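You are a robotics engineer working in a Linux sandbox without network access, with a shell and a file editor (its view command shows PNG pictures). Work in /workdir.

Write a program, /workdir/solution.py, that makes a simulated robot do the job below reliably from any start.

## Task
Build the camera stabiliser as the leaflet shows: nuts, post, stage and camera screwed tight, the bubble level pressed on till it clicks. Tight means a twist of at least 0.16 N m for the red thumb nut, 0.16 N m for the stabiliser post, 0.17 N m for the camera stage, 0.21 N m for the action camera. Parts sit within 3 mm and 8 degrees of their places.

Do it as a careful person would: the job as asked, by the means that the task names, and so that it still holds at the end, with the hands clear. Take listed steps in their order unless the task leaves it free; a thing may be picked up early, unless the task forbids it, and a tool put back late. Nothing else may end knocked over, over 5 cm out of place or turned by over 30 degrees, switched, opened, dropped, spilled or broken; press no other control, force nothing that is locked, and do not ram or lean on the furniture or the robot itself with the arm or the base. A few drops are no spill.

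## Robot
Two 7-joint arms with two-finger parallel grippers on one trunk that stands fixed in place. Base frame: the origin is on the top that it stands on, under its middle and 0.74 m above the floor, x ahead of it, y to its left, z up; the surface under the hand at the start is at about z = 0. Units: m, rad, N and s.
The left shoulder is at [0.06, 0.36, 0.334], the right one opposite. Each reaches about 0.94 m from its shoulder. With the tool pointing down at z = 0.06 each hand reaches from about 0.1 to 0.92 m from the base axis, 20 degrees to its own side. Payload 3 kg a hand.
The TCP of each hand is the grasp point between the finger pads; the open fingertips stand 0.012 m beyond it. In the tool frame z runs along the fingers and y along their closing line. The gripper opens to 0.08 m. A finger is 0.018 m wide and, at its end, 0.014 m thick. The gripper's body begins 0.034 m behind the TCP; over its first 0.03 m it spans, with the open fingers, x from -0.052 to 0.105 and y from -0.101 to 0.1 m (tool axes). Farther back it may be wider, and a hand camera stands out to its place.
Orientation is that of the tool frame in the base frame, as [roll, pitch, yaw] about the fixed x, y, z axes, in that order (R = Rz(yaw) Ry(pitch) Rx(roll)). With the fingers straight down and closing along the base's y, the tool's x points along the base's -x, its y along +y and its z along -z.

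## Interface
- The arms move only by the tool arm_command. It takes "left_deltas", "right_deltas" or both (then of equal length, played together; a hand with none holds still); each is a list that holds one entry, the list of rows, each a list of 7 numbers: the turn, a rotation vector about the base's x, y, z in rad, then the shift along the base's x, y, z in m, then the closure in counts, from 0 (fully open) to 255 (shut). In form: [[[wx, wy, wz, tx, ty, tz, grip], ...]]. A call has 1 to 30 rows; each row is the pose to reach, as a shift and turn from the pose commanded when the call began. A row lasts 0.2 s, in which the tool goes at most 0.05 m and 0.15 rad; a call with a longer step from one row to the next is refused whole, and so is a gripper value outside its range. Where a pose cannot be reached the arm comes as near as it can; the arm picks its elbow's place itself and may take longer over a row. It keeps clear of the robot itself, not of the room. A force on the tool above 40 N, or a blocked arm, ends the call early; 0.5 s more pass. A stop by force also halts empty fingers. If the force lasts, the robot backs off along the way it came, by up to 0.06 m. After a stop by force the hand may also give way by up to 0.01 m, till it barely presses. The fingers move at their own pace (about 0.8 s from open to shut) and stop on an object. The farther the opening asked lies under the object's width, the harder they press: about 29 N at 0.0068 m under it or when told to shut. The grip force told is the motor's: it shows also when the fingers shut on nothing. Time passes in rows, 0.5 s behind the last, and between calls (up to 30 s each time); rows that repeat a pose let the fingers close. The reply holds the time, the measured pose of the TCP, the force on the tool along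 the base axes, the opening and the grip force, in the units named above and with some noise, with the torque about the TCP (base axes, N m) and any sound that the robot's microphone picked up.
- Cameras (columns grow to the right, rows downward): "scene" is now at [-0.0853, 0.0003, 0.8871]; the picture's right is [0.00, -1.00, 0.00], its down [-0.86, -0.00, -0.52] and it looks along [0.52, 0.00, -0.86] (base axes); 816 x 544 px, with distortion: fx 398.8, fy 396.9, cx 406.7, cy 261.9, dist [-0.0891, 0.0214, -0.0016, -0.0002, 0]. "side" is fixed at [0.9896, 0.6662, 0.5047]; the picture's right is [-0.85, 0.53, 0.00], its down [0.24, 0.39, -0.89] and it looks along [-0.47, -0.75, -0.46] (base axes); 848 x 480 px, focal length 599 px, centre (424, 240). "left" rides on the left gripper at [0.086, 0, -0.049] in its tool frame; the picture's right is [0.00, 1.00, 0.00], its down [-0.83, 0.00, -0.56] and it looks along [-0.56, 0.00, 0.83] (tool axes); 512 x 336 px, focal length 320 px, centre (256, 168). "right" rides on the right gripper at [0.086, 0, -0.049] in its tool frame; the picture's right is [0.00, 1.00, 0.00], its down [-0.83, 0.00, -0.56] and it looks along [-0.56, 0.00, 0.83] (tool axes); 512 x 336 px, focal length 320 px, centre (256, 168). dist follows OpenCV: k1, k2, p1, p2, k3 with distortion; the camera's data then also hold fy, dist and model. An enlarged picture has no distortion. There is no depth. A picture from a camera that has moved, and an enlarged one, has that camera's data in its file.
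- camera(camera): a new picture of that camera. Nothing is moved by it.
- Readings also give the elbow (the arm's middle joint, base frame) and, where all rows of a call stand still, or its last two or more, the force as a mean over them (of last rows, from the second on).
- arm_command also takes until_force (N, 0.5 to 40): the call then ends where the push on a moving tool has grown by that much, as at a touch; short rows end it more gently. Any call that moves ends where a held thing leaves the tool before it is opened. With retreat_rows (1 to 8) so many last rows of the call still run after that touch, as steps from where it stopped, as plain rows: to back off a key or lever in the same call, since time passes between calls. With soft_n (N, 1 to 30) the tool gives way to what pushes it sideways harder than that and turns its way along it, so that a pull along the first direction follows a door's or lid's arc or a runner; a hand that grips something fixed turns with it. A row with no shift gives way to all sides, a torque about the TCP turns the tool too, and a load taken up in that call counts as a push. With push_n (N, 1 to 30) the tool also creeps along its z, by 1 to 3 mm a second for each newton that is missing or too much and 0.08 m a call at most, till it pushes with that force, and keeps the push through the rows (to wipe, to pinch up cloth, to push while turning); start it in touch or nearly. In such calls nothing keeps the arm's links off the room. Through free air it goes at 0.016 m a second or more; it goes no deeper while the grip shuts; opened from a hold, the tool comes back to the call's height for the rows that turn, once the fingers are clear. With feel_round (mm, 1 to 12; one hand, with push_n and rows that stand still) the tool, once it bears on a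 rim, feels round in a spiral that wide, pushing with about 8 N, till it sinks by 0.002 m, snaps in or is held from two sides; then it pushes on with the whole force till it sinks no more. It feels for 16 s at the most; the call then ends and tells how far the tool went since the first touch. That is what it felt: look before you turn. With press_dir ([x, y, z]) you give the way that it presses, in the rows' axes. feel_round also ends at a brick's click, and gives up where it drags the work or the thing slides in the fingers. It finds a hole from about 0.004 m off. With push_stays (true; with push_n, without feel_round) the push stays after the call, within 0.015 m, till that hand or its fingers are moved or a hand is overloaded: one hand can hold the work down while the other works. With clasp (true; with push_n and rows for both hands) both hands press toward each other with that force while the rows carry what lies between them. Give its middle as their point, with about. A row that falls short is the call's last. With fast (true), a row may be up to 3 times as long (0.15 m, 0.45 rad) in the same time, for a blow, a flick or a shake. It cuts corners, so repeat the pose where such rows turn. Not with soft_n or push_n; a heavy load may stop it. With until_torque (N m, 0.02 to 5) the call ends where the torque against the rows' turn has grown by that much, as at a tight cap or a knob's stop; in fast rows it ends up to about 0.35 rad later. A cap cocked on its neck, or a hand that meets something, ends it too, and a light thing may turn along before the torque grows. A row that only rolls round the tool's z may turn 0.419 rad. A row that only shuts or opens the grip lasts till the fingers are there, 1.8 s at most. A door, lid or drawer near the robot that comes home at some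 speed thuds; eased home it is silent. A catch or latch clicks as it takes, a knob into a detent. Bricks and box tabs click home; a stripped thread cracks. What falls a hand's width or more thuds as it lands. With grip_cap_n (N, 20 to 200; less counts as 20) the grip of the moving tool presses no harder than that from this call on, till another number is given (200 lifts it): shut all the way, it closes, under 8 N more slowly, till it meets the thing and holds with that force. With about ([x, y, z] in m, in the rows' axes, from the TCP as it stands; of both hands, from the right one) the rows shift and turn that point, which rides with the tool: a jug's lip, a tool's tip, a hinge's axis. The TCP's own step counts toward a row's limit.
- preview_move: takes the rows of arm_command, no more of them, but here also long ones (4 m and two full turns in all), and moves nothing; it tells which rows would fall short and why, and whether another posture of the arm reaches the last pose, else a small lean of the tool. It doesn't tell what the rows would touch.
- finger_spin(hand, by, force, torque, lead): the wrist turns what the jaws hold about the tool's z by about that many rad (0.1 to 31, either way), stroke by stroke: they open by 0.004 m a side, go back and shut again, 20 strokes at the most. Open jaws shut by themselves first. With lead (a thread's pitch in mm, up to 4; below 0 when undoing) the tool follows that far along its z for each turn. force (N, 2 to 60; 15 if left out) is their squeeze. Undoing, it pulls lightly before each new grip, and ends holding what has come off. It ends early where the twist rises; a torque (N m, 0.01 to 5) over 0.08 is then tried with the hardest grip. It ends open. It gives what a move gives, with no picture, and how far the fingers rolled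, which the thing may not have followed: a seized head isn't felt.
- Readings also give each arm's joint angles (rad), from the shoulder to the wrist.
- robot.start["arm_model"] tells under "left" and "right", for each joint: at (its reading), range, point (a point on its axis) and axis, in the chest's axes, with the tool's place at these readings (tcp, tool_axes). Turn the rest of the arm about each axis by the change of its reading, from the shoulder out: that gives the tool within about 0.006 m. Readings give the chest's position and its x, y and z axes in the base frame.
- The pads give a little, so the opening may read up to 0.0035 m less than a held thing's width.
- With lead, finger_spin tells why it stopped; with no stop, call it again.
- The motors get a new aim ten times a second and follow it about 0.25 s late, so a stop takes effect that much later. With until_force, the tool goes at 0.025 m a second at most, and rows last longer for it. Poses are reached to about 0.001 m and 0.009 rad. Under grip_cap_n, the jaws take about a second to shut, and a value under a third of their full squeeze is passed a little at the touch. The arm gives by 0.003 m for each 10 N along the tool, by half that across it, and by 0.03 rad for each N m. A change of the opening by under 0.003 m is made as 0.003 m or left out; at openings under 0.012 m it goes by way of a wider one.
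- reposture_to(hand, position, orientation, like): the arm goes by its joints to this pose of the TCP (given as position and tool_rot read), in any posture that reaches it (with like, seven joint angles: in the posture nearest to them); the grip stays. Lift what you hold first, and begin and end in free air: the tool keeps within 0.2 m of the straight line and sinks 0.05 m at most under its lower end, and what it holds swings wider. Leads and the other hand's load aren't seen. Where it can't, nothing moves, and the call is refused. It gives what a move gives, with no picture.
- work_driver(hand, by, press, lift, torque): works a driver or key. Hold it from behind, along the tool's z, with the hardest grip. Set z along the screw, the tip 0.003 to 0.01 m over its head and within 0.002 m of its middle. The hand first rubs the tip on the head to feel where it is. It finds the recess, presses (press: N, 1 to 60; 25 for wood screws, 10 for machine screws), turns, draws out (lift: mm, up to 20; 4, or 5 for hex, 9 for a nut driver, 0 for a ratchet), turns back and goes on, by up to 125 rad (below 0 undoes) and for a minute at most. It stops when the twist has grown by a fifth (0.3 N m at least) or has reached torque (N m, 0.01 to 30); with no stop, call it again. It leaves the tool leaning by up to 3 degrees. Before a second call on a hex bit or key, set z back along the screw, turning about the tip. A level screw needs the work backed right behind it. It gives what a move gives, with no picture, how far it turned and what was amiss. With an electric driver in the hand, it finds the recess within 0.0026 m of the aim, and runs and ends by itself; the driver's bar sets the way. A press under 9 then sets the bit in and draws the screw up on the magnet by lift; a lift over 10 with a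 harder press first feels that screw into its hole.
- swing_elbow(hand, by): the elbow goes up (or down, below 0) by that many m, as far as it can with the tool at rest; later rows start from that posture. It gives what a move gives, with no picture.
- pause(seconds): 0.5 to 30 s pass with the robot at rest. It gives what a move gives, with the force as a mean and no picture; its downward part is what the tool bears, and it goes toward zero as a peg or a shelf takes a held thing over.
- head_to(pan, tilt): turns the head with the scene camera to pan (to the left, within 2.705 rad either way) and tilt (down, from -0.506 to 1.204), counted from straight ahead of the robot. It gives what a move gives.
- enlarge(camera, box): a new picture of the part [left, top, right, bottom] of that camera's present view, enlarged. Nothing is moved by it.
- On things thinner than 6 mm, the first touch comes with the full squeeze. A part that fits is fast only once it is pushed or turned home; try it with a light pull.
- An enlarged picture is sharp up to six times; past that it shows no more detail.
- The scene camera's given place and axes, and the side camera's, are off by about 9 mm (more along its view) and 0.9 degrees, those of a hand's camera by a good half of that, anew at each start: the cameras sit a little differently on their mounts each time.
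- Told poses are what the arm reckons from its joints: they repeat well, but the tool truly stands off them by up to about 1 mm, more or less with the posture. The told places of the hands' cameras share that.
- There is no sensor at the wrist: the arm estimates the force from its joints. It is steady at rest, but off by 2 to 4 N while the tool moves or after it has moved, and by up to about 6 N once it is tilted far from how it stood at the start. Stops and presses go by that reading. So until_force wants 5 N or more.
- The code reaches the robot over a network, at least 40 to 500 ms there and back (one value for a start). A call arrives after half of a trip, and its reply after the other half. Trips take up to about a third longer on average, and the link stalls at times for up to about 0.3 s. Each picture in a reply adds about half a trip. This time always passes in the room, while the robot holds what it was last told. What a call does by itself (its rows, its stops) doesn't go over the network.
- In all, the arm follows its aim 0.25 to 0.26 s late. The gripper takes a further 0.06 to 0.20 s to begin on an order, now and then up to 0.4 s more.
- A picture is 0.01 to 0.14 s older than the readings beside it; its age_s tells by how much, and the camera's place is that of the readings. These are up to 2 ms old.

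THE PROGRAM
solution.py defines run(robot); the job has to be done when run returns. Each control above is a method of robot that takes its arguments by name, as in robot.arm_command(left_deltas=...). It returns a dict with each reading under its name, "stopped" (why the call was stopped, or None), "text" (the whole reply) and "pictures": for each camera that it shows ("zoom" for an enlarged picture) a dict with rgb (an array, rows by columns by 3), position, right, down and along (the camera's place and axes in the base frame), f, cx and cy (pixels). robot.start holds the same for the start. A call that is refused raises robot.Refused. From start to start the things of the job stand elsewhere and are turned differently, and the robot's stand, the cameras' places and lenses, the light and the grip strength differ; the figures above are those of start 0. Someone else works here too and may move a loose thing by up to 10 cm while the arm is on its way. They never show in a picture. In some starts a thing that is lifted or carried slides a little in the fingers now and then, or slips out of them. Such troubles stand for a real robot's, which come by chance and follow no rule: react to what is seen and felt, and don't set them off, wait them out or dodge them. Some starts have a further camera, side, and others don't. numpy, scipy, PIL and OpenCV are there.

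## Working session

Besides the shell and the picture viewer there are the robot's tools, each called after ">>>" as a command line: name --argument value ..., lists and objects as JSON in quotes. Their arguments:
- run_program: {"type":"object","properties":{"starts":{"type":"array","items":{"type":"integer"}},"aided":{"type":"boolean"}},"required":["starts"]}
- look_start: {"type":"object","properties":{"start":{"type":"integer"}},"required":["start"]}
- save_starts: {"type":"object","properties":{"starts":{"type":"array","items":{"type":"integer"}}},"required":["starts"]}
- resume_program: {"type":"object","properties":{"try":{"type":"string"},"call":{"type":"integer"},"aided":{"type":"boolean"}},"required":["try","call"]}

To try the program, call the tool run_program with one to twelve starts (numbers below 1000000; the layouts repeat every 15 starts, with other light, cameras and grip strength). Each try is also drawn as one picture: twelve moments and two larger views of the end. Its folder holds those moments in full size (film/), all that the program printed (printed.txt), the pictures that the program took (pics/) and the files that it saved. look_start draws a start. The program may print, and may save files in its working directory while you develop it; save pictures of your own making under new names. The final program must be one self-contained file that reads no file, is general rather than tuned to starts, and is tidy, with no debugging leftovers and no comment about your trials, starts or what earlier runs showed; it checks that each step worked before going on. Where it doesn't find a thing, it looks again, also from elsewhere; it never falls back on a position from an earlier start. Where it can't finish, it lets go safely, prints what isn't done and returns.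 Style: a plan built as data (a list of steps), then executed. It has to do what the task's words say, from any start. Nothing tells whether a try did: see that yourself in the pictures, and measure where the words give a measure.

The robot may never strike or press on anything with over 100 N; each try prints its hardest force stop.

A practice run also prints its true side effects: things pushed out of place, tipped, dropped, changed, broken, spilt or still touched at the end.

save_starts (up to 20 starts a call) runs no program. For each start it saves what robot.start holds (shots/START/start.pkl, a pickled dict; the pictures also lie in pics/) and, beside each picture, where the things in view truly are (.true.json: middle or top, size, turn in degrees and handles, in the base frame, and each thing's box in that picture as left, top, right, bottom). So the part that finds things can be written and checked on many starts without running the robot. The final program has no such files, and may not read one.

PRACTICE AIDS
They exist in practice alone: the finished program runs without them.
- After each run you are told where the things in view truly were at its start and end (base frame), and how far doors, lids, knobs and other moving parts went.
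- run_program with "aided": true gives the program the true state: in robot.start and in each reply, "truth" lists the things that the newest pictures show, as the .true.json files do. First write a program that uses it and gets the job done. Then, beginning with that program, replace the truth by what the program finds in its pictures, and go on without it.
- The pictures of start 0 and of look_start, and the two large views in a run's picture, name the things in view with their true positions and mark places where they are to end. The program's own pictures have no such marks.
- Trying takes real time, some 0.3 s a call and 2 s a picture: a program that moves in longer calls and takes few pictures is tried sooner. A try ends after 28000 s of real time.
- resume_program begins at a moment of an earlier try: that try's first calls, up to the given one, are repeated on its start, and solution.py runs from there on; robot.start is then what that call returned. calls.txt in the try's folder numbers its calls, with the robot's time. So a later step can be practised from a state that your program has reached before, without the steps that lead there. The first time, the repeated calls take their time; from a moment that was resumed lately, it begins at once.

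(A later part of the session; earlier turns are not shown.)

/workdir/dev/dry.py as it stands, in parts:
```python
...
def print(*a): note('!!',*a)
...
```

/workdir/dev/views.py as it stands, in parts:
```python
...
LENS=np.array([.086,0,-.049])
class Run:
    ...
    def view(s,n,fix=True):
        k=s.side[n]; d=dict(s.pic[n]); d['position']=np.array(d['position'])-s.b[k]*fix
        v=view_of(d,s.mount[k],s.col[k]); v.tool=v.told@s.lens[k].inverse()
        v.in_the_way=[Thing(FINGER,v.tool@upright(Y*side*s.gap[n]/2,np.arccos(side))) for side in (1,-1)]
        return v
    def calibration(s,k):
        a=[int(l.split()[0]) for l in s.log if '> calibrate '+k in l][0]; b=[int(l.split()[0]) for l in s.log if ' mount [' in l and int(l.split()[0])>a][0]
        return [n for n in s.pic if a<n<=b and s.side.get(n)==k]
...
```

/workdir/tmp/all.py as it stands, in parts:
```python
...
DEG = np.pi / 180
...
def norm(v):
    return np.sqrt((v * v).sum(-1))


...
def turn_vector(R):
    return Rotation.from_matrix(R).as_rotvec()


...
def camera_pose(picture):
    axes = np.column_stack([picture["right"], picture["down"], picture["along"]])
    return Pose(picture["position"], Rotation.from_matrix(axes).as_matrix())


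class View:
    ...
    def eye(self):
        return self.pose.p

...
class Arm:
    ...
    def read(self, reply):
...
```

```bash
cd /workdir; cat src/c_vision.py
```

```text
# ---------------------------------------------------------------------------- vision

ANY = (-1e3, -999, 999, 1e3)
COLOURS = {  # hue, saturation and value, each rising, level and falling, with the mat as reference
    "dark": (ANY, ANY, (-1, 0, 0.28, 0.40)),
    "steel": (ANY, (-1, 0, 0.14, 0.24), (0.18, 0.28, 9, 10)),
    "brass": ((36, 40, 85, 95), (0.26, 0.40, 9, 10), (0.12, 0.22, 9, 10)),
    "dull brass": ((30, 34, 85, 95), (0.62, 0.72, 9, 10), (0.12, 0.22, 9, 10)),
    "glint": ((50, 60, 100, 125), (0.12, 0.19, 9, 10), (0.70, 0.85, 9, 10)),
    "red": ((-25, -15, 11, 17), (0.40, 0.55, 9, 10), (0.08, 0.15, 9, 10)),
    "orange": ((9, 15, 27, 33), (0.48, 0.60, 9, 10), (0.10, 0.18, 9, 10)),
    "green": ((62, 72, 125, 140), (0.35, 0.50, 9, 10), (0.12, 0.25, 9, 10)),
    "blue": ((180, 195, 240, 255), (0.35, 0.50, 9, 10), (0.06, 0.12, 9, 10)),
    "wood": ((24, 30, 42, 47), (0.30, 0.40, 0.65, 0.78), (0.12, 0.22, 9, 10)),
    "paper": (ANY, (-1, 0, 0.16, 0.24), (0.50, 0.65, 9, 10)),
    "mat": ((38, 44, 62, 75), (0.10, 0.17, 0.29, 0.36), (0.25, 0.40, 0.8, 1.0)),
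}
MAT_COLOUR = np.array([0.57, 0.55, 0.44])
DIRECTIONS = 8
PLAUSIBLE, CLEAR, SURE = 0.18, 0.38, 0.48  # scores of likeness
HAIR, CLOSE, WIDE = 1.2 * MM, 4 * MM, 18 * MM  # margins to obstacles


def grid(xs, ys, z):
    return np.array(list(product(np.arange(*xs), np.arange(*ys), [z])))


def camera_pose(picture):
    axes = np.column_stack([picture["right"], picture["down"], picture["along"]])
    return Pose(picture["position"], Rotation.from_matrix(axes).as_matrix())


class View:
    """A picture, with its camera's pose corrected by the mount's error."""

    def __init__(self, picture, mount, mat_colour):
        self.told = camera_pose(picture)
        self.pose, self.mat_colour = self.told @ mount, mat_colour
        self.in_the_way = []
        self.f, self.centre = picture["f"], np.array([picture["cx"], picture["cy"]]) - 0.5
        self.rgb = cv2.GaussianBlur(picture["rgb"].astype("f4"), (0, 0), 0.9)
        self.tones = np.sqrt(self.rgb * 255 + 400)
        self.size = np.array(self.rgb.shape[1::-1])

    @property
    def eye(self):
        return self.pose.p

    def project(self, points, pose=None):
        Q = (pose or self.pose).local(points)
        return self.centre + self.f * Q[..., :2] / np.maximum(Q[..., 2:], 1e-3)

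    def shows(self, pixels, margin=3):
        return ((pixels > margin) & (pixels < self.size - 1 - margin)).all(-1)

    def scale(self, point):
        """Metres to a pixel."""
        return norm(point - self.eye) / self.f

    def on_plane(self, pixels, z):
        rays = np.insert((pixels - self.centre) / self.f, 2, 1, axis=-1) @ self.pose.R.T
        return self.eye + rays * (z - self.eye[2]) / rays[..., 2:]

    def colour_at(self, points):
        pixels = self.project(points)
        u, v = pixels[self.shows(pixels)].round().astype(int).T
        return np.median(self.rgb[v, u], axis=0)

    def middle_of(self, colour, points):
        """The pixel in the middle of those points that have a colour."""
        pixels = self.project(points)
        pixels = pixels[self.shows(pixels)]
        u, v = pixels.round().astype(int).T
        return np.average(pixels, axis=0, weights=self.colour_map(colour)[v, u] + 1e-3)

    @cached_property
    def colour_maps(self):
        hsv = cv2.cvtColor(self.rgb * (MAT_COLOUR / self.mat_colour).astype("f4"), cv2.COLOR_RGB2HSV)
        channels = (hsv[..., 0] + 60) % 360 - 60, hsv[..., 1], hsv[..., 2]
        maps = {name: np.prod([np.minimum((c - a) / (b - a), (e - c) / (e - d)).clip(0, 1)
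                               for c, (a, b, d, e) in zip(channels, ranges)], axis=0)
                for name, ranges in COLOURS.items()}
        maps["brass"] = np.max([maps["brass"], maps["dull brass"], maps["glint"]], axis=0)
        return np.array(list(maps.values()))

    def colour_map(self, colour):
        return self.colour_maps[list(COLOURS).index(colour)]

    def only(self, colour):
        """This view with nothing in it but the patches of one colour."""
        view = copy(self)
        view.tones = cv2.merge([cv2.GaussianBlur(self.colour_map(colour), (0, 0), 1.5) * 60 + 1000] * 3)
        return view

    @cached_property
    def edge_maps(self):
        """For each direction of an edge, how clearly one runs near each pixel."""
        gx, gy = (cv2.Sobel(self.tones, cv2.CV_32F, *d, scale=1 / 8) for d in ((1, 0), (0, 1)))
        xx, xy, yy = (gx * gx).sum(2), (gx * gy).sum(2), (gy * gy).sum(2)
        energy = xx + yy + 1e-6
        strength = energy / (energy + 30)
        maps = []
        for angle in np.arange(DIRECTIONS) * np.pi / DIRECTIONS:
            c, s = float(np.cos(angle)), float(np.sin(angle))
            aligned = (s * s * xx - 2 * s * c * xy + c * c * yy) / energy
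            maps.append(cv2.GaussianBlur(strength * aligned ** 4, (0, 0), 1.0))
        return np.array(maps)

    def tangents(self, points, directions):
        pixels = self.project(points)
        return pixels, unit(self.project(points + 1e-4 * directions) - pixels)

    def edges_near(self, points, directions, reach):
        """The picture's edges across from the model's: their pixels, normals and weights."""
        pixels, along = self.tangents(points, directions)
        across = along[:, ::-1] * (1, -1)
        span = max(2.0, reach / self.scale(points.mean(0)))
        offsets = np.arange(-np.ceil(span) - 2, np.ceil(span) + 3)
        grid = (pixels[:, None, None] + offsets[:, None, None] * across[:, None, None]
                + np.array([[-1.5], [0], [1.5]]) * along[:, None, None])
        profile = cv2.remap(self.tones, grid.reshape(len(points), -1, 2).astype("f4"), None, cv2.INTER_LINEAR,
                            borderMode=cv2.BORDER_REPLICATE).reshape(len(points), -1, 3, 3).mean(2)
        slope = norm(profile[:, 2:] - profile[:, :-2]) / 2
        before, here, after, offsets = slope[:, :-2], slope[:, 1:-1], slope[:, 2:], offsets[2:-2]
        peaks = (here >= after) & (here > before)
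        best = np.arange(len(points)), np.argmax(peaks * np.sqrt(here) * np.exp(-0.7 * (offsets / span) ** 2), 1)
        light = profile[best[0][:, None], best[1][:, None] + np.arange(5)] ** 4  # a lens blurs light, not tones
        a, b, c = np.log(1 + norm(light[:, 2:] - light[:, :-2])).T
        shift = offsets[best[1]] + np.clip((a - c) / 2 / np.minimum(a - 2 * b + c, -1e-6), -1.2, 1.2)
        return pixels + shift[:, None] * across, across, np.clip((here[best] - 1) / 5, 0, 1) * peaks.any(1)

    def in_sight(self, points, others):
        return self.shows(self.project(points)) & ~hidden(points, self.eye, [*others, *self.in_the_way])


def spacing(kind):
    return max(1.5 * MM, kind.radius / 40)


def fit(things, views, reaches, give, others=(), mount=False, about=None):
    """Moves the things as one, so that their edges meet those in the pictures.

    `reaches` are the search widths in mm, pass by pass. `give` is how far the present pose may
    be off: along x, y, z in mm and round them in degrees, about the middle or a given point. With
    `mount`, the error of the camera's mount is found as well, given to the views and returned.
    """
    give = np.r_[give, [10, 10, 10, 1, 1, 1] * mount] * np.tile(np.repeat([MM, DEG], 3), 1 + mount)
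    middle = np.mean([t.centre for t in things], axis=0) if about is None else about
    error, moved = views[0].told.inverse() @ views[0].pose, np.zeros(len(give))
    for reach in reaches:
        found = []
        for view, thing in product(views, things):
            points, tangents = thing.outline(view.eye, spacing(thing.kind))
            seen = view.in_sight(points, [t for t in (*things, *others) if t is not thing])
            if seen.any():
                found.append((view, points[seen], *view.edges_near(points[seen], tangents[seen], reach * MM)))
        if not found:
            break

        def changes(x):
            x = x * give
            motion = Pose().turned(x[3:6], middle).shifted(x[:3])
            return motion, error @ Pose(x[6:9], turn(x[9:])) if mount else None

        def misses(x):
            motion, fixed = changes(x)
            return np.concatenate([((view.project(motion(points), fixed and view.told @ fixed) - pixels) * across)
                                   .sum(1) * view.scale(middle) / MM for view, points, pixels, across, _ in found])

        x = np.zeros(len(give))
        miss, trust = misses(x), np.concatenate([f[-1] for f in found])
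        J = np.column_stack([(misses(1e-3 * e) - miss) / 1e-3 for e in np.eye(len(x))])
        for share in (0.6, 0.6, 0.3, 0.3, 0.3):
            weights = trust / (1 + ((miss + J @ x) / (share * reach)) ** 2) / reach
            x = -np.linalg.solve(J.T @ (J * weights[:, None]) + np.eye(len(x)), J.T @ (weights * miss) + moved)
        motion, fixed = changes(x)
        middle, moved = motion(middle), moved + x
        for thing in things:
            thing.pose = motion @ thing.pose
        if mount:
            error = fixed
            for view in views:
                view.pose = view.told @ error
    return error


def likeness(things, views, others=(), enough=np.inf):
    """From 0 to 1: how well the things' edges and colours agree with the pictures.

    It is lowered if most of their outline is out of sight, unless `enough` points of it show.
    """
    edges, colours, total = [], [], 0
    for view, thing in product(views, things):
        hiding = [t for t in (*things, *others) if t is not thing]
        points, tangents = thing.outline(view.eye, spacing(thing.kind))
        seen = view.in_sight(points, hiding)
        total += len(points)
        if seen.any():
            slack = max(0.4 * MM, 0.9 * view.scale(thing.centre), thing.kind.radius / 150)
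            pixels, _, trust = view.edges_near(points[seen], tangents[seen], 1.5 * slack)
            miss = norm(pixels - view.project(points[seen])) * view.scale(thing.centre)
            edges.extend(trust * np.exp(-(miss / slack) ** 2))
            points, colour = thing.face(view.eye)
            seen = view.in_sight(points, hiding)
            u, v = view.project(points[seen]).round().astype(int).T
            colours.extend(view.colour_maps[colour[seen], v, u])
    if not edges or not colours:
        return 0.0
    return np.mean(edges) * (0.2 + 0.8 * np.mean(colours)) * min(1, len(edges) / min(total / 1.5, enough))


def slide(view, thing, others, window):
    """Shifts the thing to where the picture looks most like it, and scores it there."""
    points, tangents = thing.outline(view.eye, max(2.5 * MM, thing.kind.radius / 25))
    seen = ~hidden(points, view.eye, others)
    pixels, along = view.tangents(points[seen], tangents[seen])
    direction = np.round(np.arctan2(along[:, 1], along[:, 0]) / np.pi * DIRECTIONS).astype(int) % DIRECTIONS
    skin, colour = thing.face(view.eye)
    shown = ~hidden(skin, view.eye, others)
    if min(seen.mean(), shown.mean()) < 0.3:
        return
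    span = int(window / view.scale(thing.centre))
    shifts = np.array(list(product(np.arange(-span, span + 1, 1 if span < 12 else 2), repeat=2)))

    def mean(maps, layer, at):
        u, v = (np.clip(at[:, k, None].round().astype(int) + shifts[:, k], 0, view.size[k] - 1) for k in (0, 1))
        return maps[layer[:, None], v, u].mean(0)

    scores = (mean(view.edge_maps, direction, pixels)
              * (0.1 + mean(view.colour_maps, colour[shown], view.project(skin[shown]))))
    target = view.on_plane(view.project(thing.centre) + shifts[scores.argmax()], thing.centre[2])
    thing.pose, thing.score = thing.pose.shifted(target - thing.centre), scores.max()


def blobs(view, kind, region):
    """Pixels where the picture has a patch of the kind's colour and size, the clearest first."""
    solid = kind.solids[0]
    size = np.sort(solid.half)[1] / view.scale(view.on_plane(view.size / 2, 0))
    shrink = max(1.0, size / 6)
    colours = {solid.colour, "steel" if kind is STAGE else "green" if kind is LEVEL else solid.colour}

    def blurred(image, by):
        image = cv2.resize(image, None, fx=1 / shrink, fy=1 / shrink, interpolation=cv2.INTER_AREA)
        return cv2.GaussianBlur(image, (0, 0), by * size / shrink)

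    ground = cv2.medianBlur(view.tones.clip(0, 255).astype("u1"), 2 * min(int(3 * size), 100) + 1)
    stands_out = (norm(view.tones - ground) / 20).clip(0.2, 1)
    match = np.max([view.colour_map(c) for c in colours], axis=0) * stands_out
    enclosed = np.sort([blurred(edges, 1.0) for edges in view.edge_maps], axis=0)[:5].mean(0)
    match = (blurred(match, 0.7) - blurred(match, 1.8)) * enclosed / (enclosed + 0.02)
    v, u = np.nonzero((match == cv2.dilate(match, np.ones((5, 5)))) & (match > 0.02))
    pixels = ((np.c_[u, v] + 0.5) * shrink - 0.5)[np.argsort(-match[v, u])]
    return pixels[region(view.on_plane(pixels, MAT_HEIGHT + min(kind.height / 2, 0.03)))]


class Bench:
    """What is known to stand on the bench."""

    def __init__(self):
        self.clear()

    def clear(self):
        self.mat, self.fixtures, self.built, self.loose = None, [], [], []

    @property
    def things(self):
        return [t for t in (self.mat, *self.fixtures, *self.built, *self.loose) if t]

    def outside(self, points):
        """How far points lie beyond the mat's edge, seen from above."""
        return (np.abs(self.mat.pose.local(points)[..., :2]) - MAT.solids[1].half[:2]).max(-1)

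    def in_area(self, points):
        """Whether points lie on or near the mat, and not behind the leaflet."""
        inside = self.outside(points) < 0.16
        for leaflet in self.fixtures[:1]:
            local = leaflet.pose.local(points)
            inside &= (local[..., 1] < 0.01) | (np.abs(local[..., 0]) > LEAFLET.solids[0].half[0])
        return inside

    @property
    def foot(self):
        return self.built[0]

    def move_work(self, pose):
        """Puts the foot there, with all that is built on it."""
        foot = self.foot.pose
        motion = Pose().turned(Z * (pose.yaw - foot.yaw), foot.p).shifted(pose.p - foot.p)
        for thing in self.built:
            thing.pose = motion @ thing.pose

    @contextmanager
    def without(self, thing):
        things = self.loose if thing in self.loose else self.built
        index = things.index(thing)
        things.remove(thing)
        try:
            yield
        finally:
            things.insert(index, thing)

    def apart_from(self, *things):
        return [t for t in self.things if t not in things]

    def is_clear(self, spheres, margin, close_to=()):
        """Whether spheres keep a margin; near some things, and then the ground, a hair is enough."""
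        centres, radii = spheres[:, :3], spheres[:, 3]
        if (centres[:, 2] - radii).min() < (HAIR if close_to else margin):
            return False
        things, grown = self.things, radii[:, None] + margin
        middles = np.array([thing.centre for thing in things])
        apart = norm(middles - middles.clip((centres - grown).min(0), (centres + grown).max(0)))
        for thing in (thing for thing, distance in zip(things, apart) if distance < thing.kind.radius):
            needed = radii + (HAIR if close_to and thing in (self.mat, *close_to) else margin)
            near = (norm(centres - thing.centre) < thing.kind.radius + needed) & (centres[:, 2] < thing.top + needed)
            if near.any() and (thing.distance(centres[near]) < needed[near]).any():
                return False
        return True

    def intrusion(self, spheres):
        """How far spheres reach into the clutter that may lie to the left and right of the mat."""
        beyond = np.abs(self.mat.pose.local(spheres[:, :3])[:, 0]) - MAT.solids[1].half[0] - 0.05
        return max(0.0, (np.minimum(beyond, 0.1 - spheres[:, 2]) + spheres[:, 3]).max())

    def height_over_ground(self, kind, pose):
        points = pose(kind.hull)
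        on_mat = self.outside(points) < 0 if self.mat else kind is not MAT
        return (points[:, 2] - MAT_HEIGHT * on_mat).min()

    def rest(self, view, kind, pose):
        """The pose, moved along the line of sight till the thing lies on the ground."""
        for _ in range(3):
            sight = view.eye - pose(kind.centre)
            pose = pose.shifted(-sight / sight[2] * self.height_over_ground(kind, pose))
        return pose

    def attitudes(self, kind, place):
        """The orientations in which a kind can lie at a place; upright comes first."""
        if kind in (MAT, LEAFLET):
            return [turn(Z * (90 + a) * DEG) for a in range(-15, 16, 3)]
        found, step = [], 22.5 if kind.round and kind.radius < 0.05 else 15
        for up in kind.rests:
            yaws = [0] if kind.round and abs(up[2]) == 1 else np.arange(0, 180 if kind.reversible else 360, step)
            found += [turn(Z * yaw * DEG) @ turn(swing(up, Z)) for yaw in yaws]
        if kind.round and abs(self.outside(place)) < kind.radius + 0.008:
            beyond = self.mat.pose.local(place)[:2]
            near = np.abs(beyond) > MAT.solids[1].half[:2] - kind.radius - 0.008
            for out in {(near[0], 0), (0, near[1]), tuple(near)} - {(0, 0)}:
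                axis = np.cross(Z, self.mat.pose.R[:, :2] @ unit(np.sign(beyond) * out))
                found += [turn(axis * a * DEG) @ turn(swing(up, Z))
                          for a in (14, 26, 38, 50) for up in kind.rests if abs(up[2]) == 1]
        return found

    def candidates(self, view, kind, pixel, others, only_upright=False):
        """The likeliest ways for a kind to lie at a pixel, fitted and scored."""
        anchor = kind.solids[0]
        place = view.on_plane(pixel, MAT_HEIGHT + anchor.pose.p[2])
        window = np.clip(anchor.half.max() - 0.4 * np.median(anchor.half), 0.009, 0.07)
        found = []
        for R in self.attitudes(kind, place)[:1 if only_upright else None]:
            found.append(Thing(kind, self.rest(view, kind, Pose(place - R @ anchor.pose.p, R))))
            slide(view, found[-1], others, window)
        found = sorted(found, key=lambda t: -t.score)[:8 if kind in (HANDLE, CAMERA) else 4]
        for thing in found:
            standing = thing.pose.tilt < DEG
            lean = 0 if standing and (kind.round or kind.radius > 0.1) else 6
            coarse = max(1, kind.radius / 0.06)
            if window > 0.03:
                slide(view, thing, others, window / 2)
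            for reaches in ((4 * coarse, 3 * coarse), (2 * coarse, 1.5)):
                thing.pose = self.rest(view, kind, thing.pose)
                fit([thing], [view], reaches, (10, 10, 0, lean, lean, 10), others)
            thing.score = likeness([thing], [view], others) * (1 if standing else 0.92)
        return sorted(found, key=lambda t: -t.score)

    def recognise(self, views, wanted, region, known, expected=()):
        """Finds up to the wanted number of each kind, apart from the known things."""
        found = []
        for big, (only_upright, needed) in product((True, False), ((True, CLEAR), (False, PLAUSIBLE))):
            others, guesses = [*known, *found], []
            lacking = {k: n - sum(t.kind is k for t in found) for k, n in wanted.items()
                       if (k.radius > 0.035) == big and (k.round or not only_upright)}
            for view, kind in product(views, lacking):
                hints = [view.project(t.pose(kind.solids[0].pose.p)) for t in expected if t.kind is kind]
                pixels = np.vstack([*hints, blobs(view, kind, region)])
                pixels = pixels[~hidden(view.on_plane(pixels, 0.015), view.eye, others)]
                for pixel in pixels[:lacking[kind] + (16 if only_upright else 5 if big else 10)] if lacking[kind] else ():
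                    if big and any(t.kind is kind and t.score > SURE for t, _ in guesses):
                        break
                    guesses.append((self.candidates(view, kind, pixel, others, only_upright)[0], view))
            accepted = []
            for guess, view in sorted(guesses, key=lambda g: -g[0].score):
                points = guess.pose(guess.kind.hull)
                taken = hidden(points + 0.2 * (points - view.eye), view.eye, accepted).mean() > 0.6
                clash = any((t.distance(points) < -2 * MM).mean() > 0.04 or norm(t.centre - guess.centre) < 0.01
                            for t in (*others, *accepted) if t.kind is not MAT)
                if guess.score > needed and lacking[guess.kind] and region(guess.centre) and not (taken or clash):
                    accepted.append(guess)
                    lacking[guess.kind] -= 1
            found += accepted
        return found
```

```bash
cd /workdir; cat dev/off.py; grep -n -A30 " mount " runs/025_start59/log.txt | grep -E "mount|foot" | cut -c1-200; grep -E "^ +[0-9]+ +[0-9.]+ +[a-z].* \| err" runs/025_start59/log.txt | grep -v "likeness" | awk '$1>46' | cut -c1-170 | head -40
```

```text
exec(open('/workdir/dev/load.py').read())
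KINDS={k.name:k for k in (*PARTS,FOOT,PEG,PIN,MAT,LEAFLET)}
class Fake:
    class Refused(Exception): pass
def ik(arm,q,pose,n=30):
    q=np.array(q,float)
    for p in line(arm.chain.forward(q)[0],pose,.02,.05):
        for _ in range(3):
            tool,points,axes=arm.chain.forward(q); J=np.vstack([np.cross(axes,tool.p-points).T,axes.T])
            Ji=J.T@np.linalg.inv(J@J.T+1e-6*np.eye(6)); q=q+Ji@np.r_[p.p-tool.p,turn_vector(p.R@tool.R.T)]+(np.eye(7)-Ji@J)@(-.01*q*[1,0,1,0,1,0,0])*(_==0)
    return q
def at_berth(a):
    a.q=ik(a,REST_POSTURE,a.berth); a.pose=a.aim=a.berth; a.gap=.08
def load(f):
    st=eval(open(f).read()); r=Fake(); r.start=st['start']
    for p in r.start['pictures'].values(): p['rgb']=np.zeros(p['rgb'],'u1')
    job=Job(r,PLAN); b=job.bench; T=lambda ts:[Thing(KINDS[n],Pose(p,R),s) for n,p,R,s in ts]
    b.mat,=T(st['mat']); b.fixtures,b.built,b.loose=T(st['fixtures']),T(st['built']),T(st['loose']); job.to_do=job.to_do[-st['left']:]
    for a in job.arms: at_berth(a)
    return job
37:   25   56.2   mount [ 0.4  9.7 13.2] [ 0.3 -0.2  0.4] [130.8 117.2  92.2]
41-   25   56.2   stabiliser foot [499.1 -99.7  12. ] yaw 90.1 tilt 0.0 s0.00 | err [ 4.1  0.3 -0.1] true yaw 90.0 tilt 0
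69:   45   87.2   mount [ 1.5  1.7 -2.4] [-0.4 -0.1 -0.6] [131.7 111.7  85.6]
73-   45   87.2   stabiliser foot [ 495.4 -100.    12. ] yaw 89.9 tilt 0.0 s0.00 | err [ 0.4  0.  -0.1] true yaw 90.0 tilt 0
   49   97.0    large counterweight [ 374.3 -204.3   12. ] yaw -0.7 tilt 0.0 s0.54 | err [0.3 0.7 0. ] true yaw -16.0 tilt 0
   64  118.1   height -0.5 True large counterweight [496.6 -27.2  23.5] yaw 89.9 tilt 0.0 s0.59 | err [ 1.6  0.8 -0.5] true yaw 44.0 tilt 0 foot stabiliser foot [496.5 -9
   68  124.5    large counterweight [ 563.9 -313.4   12. ] yaw -179.1 tilt 0.0 s0.56 | err [0.9 0.6 0. ] true yaw -178.0 tilt 0
   79  140.2   large counterweight [496.6 -27.1  24. ] yaw 89.9 tilt 0.0 s0.59 | err [ 1.6  0.9 -0. ] true yaw 44.0 tilt 0
   79  140.2   stabiliser post [412.3 101.   12. ] yaw -0.5 tilt 0.0 s0.51 | err [ 2.3  1.  -0.5] true yaw 90.0 tilt 0
   79  140.2   action camera [591.   77.1  34.6] yaw 111.6 tilt 88.0 s0.53 | err [4.3 0.9 0.2] true yaw 111.0 tilt 90
   79  140.2   gimbal handle [443.5  43.5  29.3] yaw 40.0 tilt 91.1 s0.50 | err [3.2 1.3 1.1] true yaw 29.0 tilt 90
   79  140.2   red thumb nut [ 573.1 -168.9   12. ] yaw -0.2 tilt 0.0 s0.73 | err [ 4.1  0.1 -0. ] true yaw 161.0 tilt 0
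   79  140.2   red thumb nut [ 568.6 -428.    12. ] yaw -3.2 tilt 0.0 s0.70 | err [ 4.6 -1.  -0. ] true yaw -50.0 tilt 0
   79  140.2   small counterweight [ 647.5 -142.6   12. ] yaw -0.2 tilt 0.0 s0.63 | err [ 4.5  0.4 -0.5] true yaw 179.0 tilt 0
   79  140.2   top collar [458.8 221.9  12. ] yaw 0.5 tilt 0.0 s0.61 | err [ 2.8  1.9 -0.5] true yaw -134.0 tilt 0
   79  140.2   bearing ring [677.1  66.    7.1] yaw -0.9 tilt 27.1 s0.54 | err [ 5.   1.9 -0.3] true yaw 155.0 tilt 31
   79  140.2   small counterweight [ 629.3 -323.6   12. ] yaw -0.5 tilt 0.0 s0.64 | err [ 4.3 -0.6 -0.5] true yaw 87.0 tilt 0
   79  140.2   camera stage [512.6 140.9  12. ] yaw 1.6 tilt 0.0 s0.51 | err [3.6 1.9 0. ] true yaw 134.0 tilt 0
   79  140.2   large counterweight [ 603.  -270.8   12. ] yaw -0.7 tilt 0.0 s0.48 | err [ 4.  -0.8  0. ] true yaw -177.0 tilt 0
   79  140.2   large counterweight [ 418.9 -383.7   12. ] yaw -2.4 tilt 0.0 s0.48 | err [ 2.9 -0.7  0. ] true yaw -41.0 tilt 0
   79  140.2   large counterweight [ 279.7 -369.7    0. ] yaw 0.4 tilt 0.0 s0.40 | err [ 1.7 -0.7  0. ] true yaw -67.0 tilt 0
   79  140.2   bubble level [ 559.1 -117.6   12. ] yaw -0.2 tilt 0.0 s0.38 | err [3.1 0.4 0.2] true yaw 142.0 tilt 0
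   83  152.2    large counterweight [ 599.3 -271.    12. ] yaw 1.3 tilt 0.0 s0.50 | err [ 0.3 -1.   0. ] true yaw -177.0 tilt 0
  101  174.3   height -1.2 True large counterweight [ 495.7 -171.9   22.8] yaw 90.3 tilt 0.0 s0.52 | err [ 0.7  0.1 -1.2] true yaw -90.0 tilt 0 foot stabiliser foot [ 495
  105  180.6    large counterweight [ 416.5 -383.2   12. ] yaw 2.7 tilt 0.0 s0.53 | err [ 0.5 -0.2  0. ] true yaw -41.0 tilt 0
  121  201.8   height -1.2 True large counterweight [495.6 -27.3  32.8] yaw 89.9 tilt 0.0 s0.55 | err [ 0.6 -0.3 -1.2] true yaw 16.0 tilt 0 foot stabiliser foot [495.5 -9
  125  212.1    large counterweight [ 278.  -368.6    0. ] yaw 0.8 tilt 0.0 s0.54 | err [-0.   0.4  0. ] true yaw -67.0 tilt 0
  142  245.6    large counterweight [ 540.4 -274.2   12. ] yaw -0.4 tilt 0.0 s0.46 | err [ 0.4 -0.2  0. ] true yaw -127.0 tilt 0
  158  266.5   height -1.3 True large counterweight [ 495.6 -172.1   32.7] yaw 90.2 tilt 0.0 s0.56 | err [ 0.6 -0.1 -1.3] true yaw -37.0 tilt 0 foot stabiliser foot [495.
  162  272.6    small counterweight [ 643.2 -143.6   12. ] yaw 179.8 tilt 0.0 s0.66 | err [ 0.2 -0.6 -0.5] true yaw 179.0 tilt 0
  178  293.6   height -0.1 True small counterweight [494.7 -27.8  43.9] yaw 90.3 tilt 0.0 s0.75 | err [-0.3  0.2 -0.6] true yaw 90.0 tilt 0 foot stabiliser foot [495.1 -9
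  182  300.3    small counterweight [ 625.3 -323.4   12. ] yaw 179.9 tilt 0.0 s0.65 | err [ 0.3 -0.4 -0.5] true yaw 87.0 tilt 0
  199  323.0   height 0.1 True small counterweight [ 494.9 -171.6   44.1] yaw 90.0 tilt 0.0 s0.74 | err [-0.1  0.4 -0.4] true yaw -3.0 tilt 0 foot stabiliser foot [495.1 
  203  329.1    red thumb nut [ 569.1 -169.1   12. ] yaw -0.8 tilt 0.0 s0.68 | err [ 0.1 -0.1  0. ] true yaw 161.0 tilt 0
  289  462.4   height 0.1 True red thumb nut [495.9 -26.9  53.1] yaw 89.8 tilt 0.0 s0.64 | err [-0.1  0.1  0.1] true yaw 84.0 tilt 0 foot stabiliser foot [495.7 -98.9  12
  293  469.4    red thumb nut [ 563.9 -427.1   12. ] yaw 2.7 tilt 0.0 s0.67 | err [-0.1 -0.1  0. ] true yaw -50.0 tilt 0
  370  600.5   height -0.2 True red thumb nut [ 494.8 -171.9   52.8] yaw 89.3 tilt 0.0 s0.68 | err [-0.2  0.1 -0.2] true yaw 34.0 tilt 0 foot stabiliser foot [495.7 -99.9
  376  619.2   bubble level [ 560.2 -117.7   12. ] yaw 179.8 tilt 0.0 s0.62 | err [4.2 0.3 0.2] true yaw 142.0 tilt 0
  392  670.5    stabiliser post [414.1 100.1  12. ] yaw 0.7 tilt 0.0 s0.58 | err [ 4.1  0.1 -0.5] true yaw 90.0 tilt 0
  425  715.6   large counterweight [500.1 -26.9  24. ] yaw 89.5 tilt 0.0 s0.59 | err [3.1 1.1 0. ] true yaw 44.0 tilt 0
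  425  715.6   large counterweight [ 498.9 -170.9   24. ] yaw 89.5 tilt 0.0 s0.52 | err [3.9 1.1 0. ] true yaw -90.0 tilt 0
  425  715.6   large counterweight [500.1 -26.9  34. ] yaw 89.5 tilt 0.0 s0.55 | err [4.1 0.1 0. ] true yaw 16.0 tilt 0
  425  715.6   large counterweight [ 498.9 -170.9   34. ] yaw 89.5 tilt 0.0 s0.56 | err [4.9 1.1 0. ] true yaw -37.0 tilt 0
  425  715.6   small counterweight [500.1 -26.9  44. ] yaw 89.5 tilt 0.0 s0.75 | err [4.1 1.1 0.5] true yaw 89.0 tilt 0
```

```bash
cd /workdir; cat > tmp/c59.py <<'E'
exec(open('/workdir/dev/views.py').read())
np.set_printoptions(precision=1,suppress=True,linewidth=200)
for name in sys.argv[1:]:
  r=Run(name)
  for k in 'lr':
    print(name,k,'offset',r.b[k]*1000,'lens rot',turn_vector(r.lens[k].R)/DEG)
    pose={}
    for l in r.log:
        m=re.match(r' *(\d+) +[\d.]+ +\. (\w) .* p \[(.*?)\] yaw (\S+) tilt (\S+)',l)
        if m: pose[int(m[1])+1]=(np.array(m[3].split(),float),m[4],m[5])
    for n in r.calibration(k):
        v=r.view(n); print('  ',n,'tool from view - reading',v.tool.p*1000-pose[n][0],pose[n][1:])
E
python tmp/c59.py 025_start59 025_start68
```

```text
025_start59 l offset [-4.  -1.1 -2.6] lens rot [-27.  -26.8  87. ]
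   11 tool from view - reading [ 0.1 -0.4 -0.3] ('0.3', '0.3')
   13 tool from view - reading [ 1.7 -3.3 -0.2] ('54.7', '0.5')
   15 tool from view - reading [-0.1 -0.3 -0.3] ('0.1', '0.4')
   17 tool from view - reading [-0.1  0.9  0.3] ('-10.2', '12.4')
   19 tool from view - reading [ 2.1  2.2 -1.3] ('-50.1', '19.8')
   21 tool from view - reading [ 3.6  3.9 -0.6] ('-90.1', '0.1')
   23 tool from view - reading [ 6.1  2.9 -1.3] ('-130.0', '9.7')
   25 tool from view - reading [ 7.9  0.5 -0.6] ('-175.3', '0.3')
025_start59 r offset [0.  0.5 0.4] lens rot [-26.9 -26.8  87.1]
   29 tool from view - reading [ 0.2 -0.   0.2] ('-0.2', '0.4')
   31 tool from view - reading [-0.3 -0.  -0.2] ('-55.0', '0.2')
   33 tool from view - reading [0.  0.  0.3] ('-30.5', '24.9')
   35 tool from view - reading [-0.1  0.3 -0.1] ('0.0', '0.5')
   37 tool from view - reading [-0.   0.4  0.3] ('9.6', '12.3')
   39 tool from view - reading [0.2 0.  0.2] ('49.7', '19.8')
   41 tool from view - reading [-0.2  0.2  0.3] ('89.8', '0.2')
   43 tool from view - reading [-0.   0.5  0.2] ('129.9', '9.9')
   45 tool from view - reading [-0.1  0.4  0.2] ('174.9', '0.1')
025_start68 l offset [ 1.  -0.3 -0.5] lens rot [-26.8 -26.8  87.1]
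   11 tool from view - reading [ 0.  -0.   0.3] ('0.5', '0.1')
   13 tool from view - reading [-0.1  0.3  0.5] ('55.3', '0.3')
   15 tool from view - reading [0.3 0.2 0.6] ('0.1', '0.1')
   17 tool from view - reading [-0.  -0.1  0.1] ('-9.8', '12.2')
   19 tool from view - reading [-0.1  0.   0.2] ('-49.8', '19.8')
   21 tool from view - reading [-0.   0.   0.3] ('-89.8', '0.1')
   23 tool from view - reading [-0.2 -0.3  0.3] ('-129.6', '9.9')
   25 tool from view - reading [-0.2  0.1  0.2] ('-174.8', '0.3')
025_start68 r offset [-2.2  0.2 -0.6] lens rot [-26.8 -26.8  87.1]
   29 tool from view - reading [ 0.3 -0.2  0. ] ('0.4', '0.2')
   31 tool from view - reading [ 0.8  0.9 -0.1] ('-54.7', '0.2')
   33 tool from view - reading [ 1.1  0.4 -0.4] ('-29.6', '24.9')
   35 tool from view - reading [-0.   0.4  0.1] ('0.3', '0.1')
   37 tool from view - reading [-0.  -0.5  0.4] ('9.9', '12.2')
   39 tool from view - reading [ 1.1 -0.6 -0.5] ('50.0', '20.2')
   41 tool from view - reading [ 1.5 -1.3  0.2] ('89.9', '0.3')
   43 tool from view - reading [ 2.5 -0.8 -0.2] ('130.1', '10.2')
   45 tool from view - reading [ 3.1 -0.4 -0.1] ('174.9', '0.5')
```

```bash
cd /workdir; cat > tmp/c60.py <<'E'
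exec(open('/workdir/dev/views.py').read())
import glob
np.set_printoptions(precision=1,suppress=True,linewidth=200)
for name in sorted(glob.glob('runs/025_*'))+sorted(glob.glob('runs/024_*')):
  name=name[5:]
  try: r=Run(name)
  except Exception as e: print(name,e); continue
  pose={}
  for l in r.log:
        m=re.match(r' *(\d+) +[\d.]+ +\. (\w) .* p \[(.*?)\] yaw (\S+) tilt (\S+)',l)
        if m: pose[int(m[1])+1]=np.array(m[3].split(),float)
  for k in 'lr':
    A=[];y=[]
    for n in r.pic:
        if r.side.get(n)!=k or n not in pose: continue
        told=camera_pose(r.pic[n]); R=told.R@r.lens[k].R.T
        d=told.p*1000-pose[n]-R@LENS*1000
        if norm(d)>20: continue
        A.append(np.c_[R,np.eye(3)]); y.append(d)
    A=np.vstack(A); y=np.concatenate(y); x=np.linalg.lstsq(A,y,rcond=None)[0]
    x1=np.linalg.lstsq(A[:,:3],y,rcond=None)[0]; x2=np.linalg.lstsq(A[:,3:],y,rcond=None)[0]
    print(name,k,len(y)//3,'start',r.b[k]*1000,'tool',x[:3],'base',x[3:],'rms %.2f'%np.std(y-A@x),'| tool only %.2f base only %.2f'%(np.std(y-A[:,:3]@x1),np.std(y-A[:,3:]@x2)))
E
python tmp/c60.py
```

```text
025_start57 l 60 start [-0.   0.6 -0.2] tool [0.  0.1 0. ] base [-0.1  0.7 -0.2] rms 0.19 | tool only 0.37 base only 0.19
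025_start57 r 75 start [ 0.1 -0.3  0.6] tool [-0.   0.1  0.2] base [ 0.1 -0.5  0.5] rms 0.17 | tool only 0.29 base only 0.17
025_start58 l 70 start [-1.   0.4 -0.4] tool [-0.1  0.  -0. ] base [-0.9  0.5 -0.1] rms 0.19 | tool only 0.56 base only 0.21
025_start58 r 54 start [ 0.6 -0.1  0.5] tool [-0.1  0.   0.4] base [ 0.5 -0.2  0.9] rms 0.21 | tool only 0.33 base only 0.22
025_start59 l 45 start [-4.  -1.1 -2.6] tool [ 3.9 -0.2  2.1] base [-0.1 -1.  -0.9] rms 0.17 | tool only 0.42 base only 1.67
025_start59 r 81 start [0.  0.5 0.4] tool [ 0.  -0.1 -0. ] base [0.1 0.7 0.5] rms 0.18 | tool only 0.34 base only 0.18
025_start60 l 55 start [ 0.2  0.8 -0.3] tool [ 0.  -0.1  0.6] base [0.3 0.9 0.3] rms 0.18 | tool only 0.42 base only 0.19
025_start60 r 68 start [-0.7 -0.3 -0.1] tool [0.6 0.  0.5] base [-0.1 -0.4  0.4] rms 0.24 | tool only 0.31 base only 0.41
025_start61 l 76 start [ 0.4  1.  -0.2] tool [-0.1  0.1 -0. ] base [ 0.3  0.9 -0.2] rms 0.16 | tool only 0.44 base only 0.18
025_start61 r 64 start [-0.3 -0.3  0.4] tool [-0.   0.  -0.1] base [-0.1 -0.6  0.4] rms 0.17 | tool only 0.31 base only 0.17
025_start62 l 59 start [ 0.3  1.2 -0.5] tool [-0.1 -0.  -0. ] base [-0.   1.  -0.1] rms 0.20 | tool only 0.52 base only 0.20
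025_start62 r 63 start [-0.2 -0.6  0.6] tool [-0.1 -0.1 -0.1] base [ 0.1 -0.6  0.4] rms 0.19 | tool only 0.36 base only 0.20
025_start63 l 58 start [ 0.2 -1.3 -0.5] tool [-0.   0.  -0.1] base [ 0.1 -1.  -0.3] rms 0.18 | tool only 0.51 base only 0.18
025_start63 r 74 start [-0.1  0.3  0.7] tool [-0.  0.  0.] base [-0.1  0.6  0.5] rms 0.16 | tool only 0.33 base only 0.17
025_start64 l 57 start [ 0.8  0.5 -0.3] tool [-0.  -0.1  0.3] base [0.7 0.7 0.1] rms 0.19 | tool only 0.39 base only 0.19
025_start64 r 68 start [-0.5 -0.5  0.6] tool [-0.1  0.1  0.1] base [-0.4 -0.5  0.6] rms 0.18 | tool only 0.32 base only 0.19
025_start65 l 61 start [-0.7 -1.1 -0.5] tool [-0.1 -0.   0.1] base [-0.3 -0.8 -0.1] rms 0.19 | tool only 0.39 base only 0.20
025_start65 r 58 start [0.3 0.4 0.6] tool [-0.1 -0.  -0.2] base [0.1 0.4 0.3] rms 0.22 | tool only 0.29 base only 0.23
025_start66 l 53 start [-0.7 -0.7  0. ] tool [-0.  -0.1  0. ] base [-0.6 -0.5 -0.1] rms 0.18 | tool only 0.33 base only 0.18
025_start66 r 77 start [0.3 0.3 0.1] tool [ 0.  -0.  -0.2] base [0.3 0.3 0.1] rms 0.20 | tool only 0.26 base only 0.21
025_start67 l 62 start [-0.8 -0.2 -0.2] tool [-0.1 -0.  -0. ] base [-0.8 -0.  -0.2] rms 0.17 | tool only 0.40 base only 0.18
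025_start67 r 52 start [0.5 0.  0.4] tool [-0.1  0.   0.2] base [0.5 0.1 0.6] rms 0.17 | tool only 0.27 base only 0.18
025_start68 l 73 start [ 1.  -0.3 -0.5] tool [-0.1  0.1 -0.1] base [ 0.9 -0.3 -0.3] rms 0.22 | tool only 0.56 base only 0.23
025_start68 r 76 start [-2.2  0.2 -0.6] tool [1.6 0.  1.5] base [-0.6  0.1  0.8] rms 0.18 | tool only 0.36 base only 0.89
024_start45 l 91 start [ 0.9  0.3 -0.4] tool [-0.  -0.   0.3] base [0.7 0.4 0.1] rms 0.16 | tool only 0.34 base only 0.16
024_start45 r 61 start [-0.3 -0.2  0.4] tool [-0.  0. -0.] base [-0.4 -0.2  0.4] rms 0.16 | tool only 0.24 base only 0.16
024_start46 l 17 start [ 0.8 -0.4 -0.4] tool [-0.   0.  -0.4] base [ 1.2 -0.4 -0.7] rms 0.19 | tool only 0.70 base only 0.19
024_start46 r 124 start [-0.8  0.1  0.5] tool [-0.  -0.1 -0. ] base [-0.6  0.2  0.5] rms 0.21 | tool only 0.41 base only 0.21
024_start47 l 16 start [-1.   0.  -0.3] tool [-0.  -0.1  0.6] base [-1.1  0.1  0.4] rms 0.19 | tool only 0.55 base only 0.20
024_start47 r 136 start [1.1 0.4 0. ] tool [-0.5  0.   0.6] base [0.7 0.2 0.6] rms 0.18 | tool only 0.33 base only 0.31
024_start48 l 54 start [-0.9 -0.7 -0.3] tool [-0.  -0.1 -0.1] base [-0.9 -0.5 -0.3] rms 0.19 | tool only 0.41 base only 0.19
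024_start48 r 72 start [0.6 0.4 0.5] tool [-0.  -0.1  0.1] base [0.5 0.5 0.6] rms 0.20 | tool only 0.32 base only 0.21
024_start49 l 18 start [ 0.1  0.9 -0.2] tool [ 0.   0.  -0.2] base [-0.3  0.8 -0.4] rms 0.16 | tool only 0.47 base only 0.17
024_start49 r 133 start [ 0.3 -0.4  0.4] tool [-0.  -0.1  0.2] base [ 0.3 -0.5  0.6] rms 0.19 | tool only 0.37 base only 0.19
024_start50 l 66 start [-0.8 -0.7 -0.3] tool [ 0.   0.2 -0. ] base [-0.7 -0.8 -0.3] rms 0.17 | tool only 0.42 base only 0.19
024_start50 r 63 start [0.4 0.4 0.4] tool [-0.  -0.   0.1] base [0.4 0.4 0.5] rms 0.16 | tool only 0.26 base only 0.17
024_start51 l 52 start [ 0.8  0.9 -0.2] tool [0.  0.1 0.2] base [ 0.7  0.4 -0. ] rms 0.17 | tool only 0.36 base only 0.18
024_start51 r 65 start [-0.4 -0.5  0.6] tool [0.  0.1 0.4] base [-0.3 -0.4  0.7] rms 0.18 | tool only 0.26 base only 0.20
024_start52 l 52 start [ 0.7  0.3 -0.2] tool [-0.  -0.  -0.1] base [ 0.7  0.2 -0.3] rms 0.21 | tool only 0.36 base only 0.21
024_start52 r 64 start [-0.6 -0.1  0.3] tool [-0.  0. -0.] base [-0.5 -0.2  0.3] rms 0.19 | tool only 0.27 base only 0.19
024_start53 l 73 start [ 0.1 -1.  -0.2] tool [-0.1  0.  -0.1] base [ 0.2 -1.  -0.3] rms 0.23 | tool only 0.53 base only 0.24
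024_start53 r 58 start [-0.1  0.6  0.4] tool [-0.  -0.   0.1] base [-0.2  0.6  0.8] rms 0.23 | tool only 0.40 base only 0.23
024_start54 l 7 start [-0.6  0.6 -0.3] tool [-0.   0.1  1.1] base [-0.6  0.6  1. ] rms 0.19 | tool only 0.50 base only 0.20
024_start54 r 137 start [ 0.5 -0.4  0.2] tool [-0.  0.  0.] base [ 0.3 -0.2  0.4] rms 0.18 | tool only 0.28 base only 0.19
024_start55 l 69 start [-1.3  0.  -0.3] tool [-0.1 -0.1  0.1] base [-0.9 -0.  -0.2] rms 0.17 | tool only 0.39 base only 0.18
024_start55 r 72 start [0.3 0.  0.3] tool [-0.  -0.   0.1] base [0.5 0.2 0.5] rms 0.18 | tool only 0.27 base only 0.18
024_start56 l 7 start [ 0.8  0.5 -0.4] tool [ 0.  -0.1 -0.2] base [ 0.4  0.8 -0.5] rms 0.16 | tool only 0.39 base only 0.17
024_start56 r 130 start [-0.2 -0.6  0.4] tool [ 0.  -0.2  0.3] base [-0.1 -0.4  0.6] rms 0.19 | tool only 0.24 base only 0.21
```

```bash
cd /workdir; sed -i "s/print(name,k,len(y)\/\/3,.*/print(name,k,len(y)\/\/3,'max %.2f'%np.abs(y-A@x).max(),end=' | ')/; s/if norm(d)>20: continue/pass/" tmp/c60.py; python tmp/c60.py; echo; ls runs/025_start59 | grep -v jpg | head -30; sed -n 8,14p runs/025_start59/calls.txt | cut -c1-250
```

```text
025_start57 l 62 max 563.07 | 025_start57 r 76 max 595.58 | 025_start58 l 73 max 541.56 | 025_start58 r 54 max 0.97 | 025_start59 l 54 max 409.27 | 025_start59 r 82 max 582.79 | 025_start60 l 55 max 0.56 | 025_start60 r 70 max 559.73 | 025_start61 l 79 max 544.01 | 025_start61 r 64 max 0.79 | 025_start62 l 59 max 0.92 | 025_start62 r 64 max 588.67 | 025_start63 l 58 max 0.57 | 025_start63 r 76 max 571.55 | 025_start64 l 57 max 0.59 | 025_start64 r 68 max 0.73 | 025_start65 l 62 max 588.03 | 025_start65 r 58 max 0.83 | 025_start66 l 53 max 0.77 | 025_start66 r 79 max 577.93 | 025_start67 l 62 max 0.58 | 025_start67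 r 52 max 0.48 | 025_start68 l 74 max 591.57 | 025_start68 r 77 max 598.44 | 024_start45 l 94 max 544.29 | 024_start45 r 62 max 590.33 | 024_start46 l 17 max 0.46 | 024_start46 r 133 max 527.32 | 024_start47 l 17 max 500.77 | 024_start47 r 143 max 541.73 | 024_start48 l 54 max 0.47 | 024_start48 r 74 max 571.27 | 024_start49 l 18 max 0.34 | 024_start49 r 141 max 536.33 | 024_start50 l 67 max 584.58 | 024_start50 r 64 max 582.43 | 024_start51 l 52 max 0.54 | 024_start51 r 65 max 0.62 | 024_start52 l 52 max 1.04 | 024_start52 r 65 max 588.95 | 024_start53 l 73 max 0.91 | 024_start53 r 59 max 587.45 | 024_start54 l 7 max 0.44 | 024_start54 r 144 max 550.80 | 024_start55 l 77 max 436.06 | 024_start55 r 72 max 0.58 | 024_start56 l 7 max 0.39 | 024_start56 r 137 max 540.07 | 
calls.txt
film
film.png
log.txt
pics
printed.txt
solution.py
state01.txt
state02.txt
state03.txt
state04.txt
state05.txt
state06.txt
state07.txt
state08.txt
state09.txt
state10.txt
state11.txt
8 8.4 s enlarge
9 8.5 s enlarge
10 36.7 s arm_command
11 36.8 s enlarge
12 40.0 s arm_command
13 40.0 s enlarge
14 42.4 s arm_command
```

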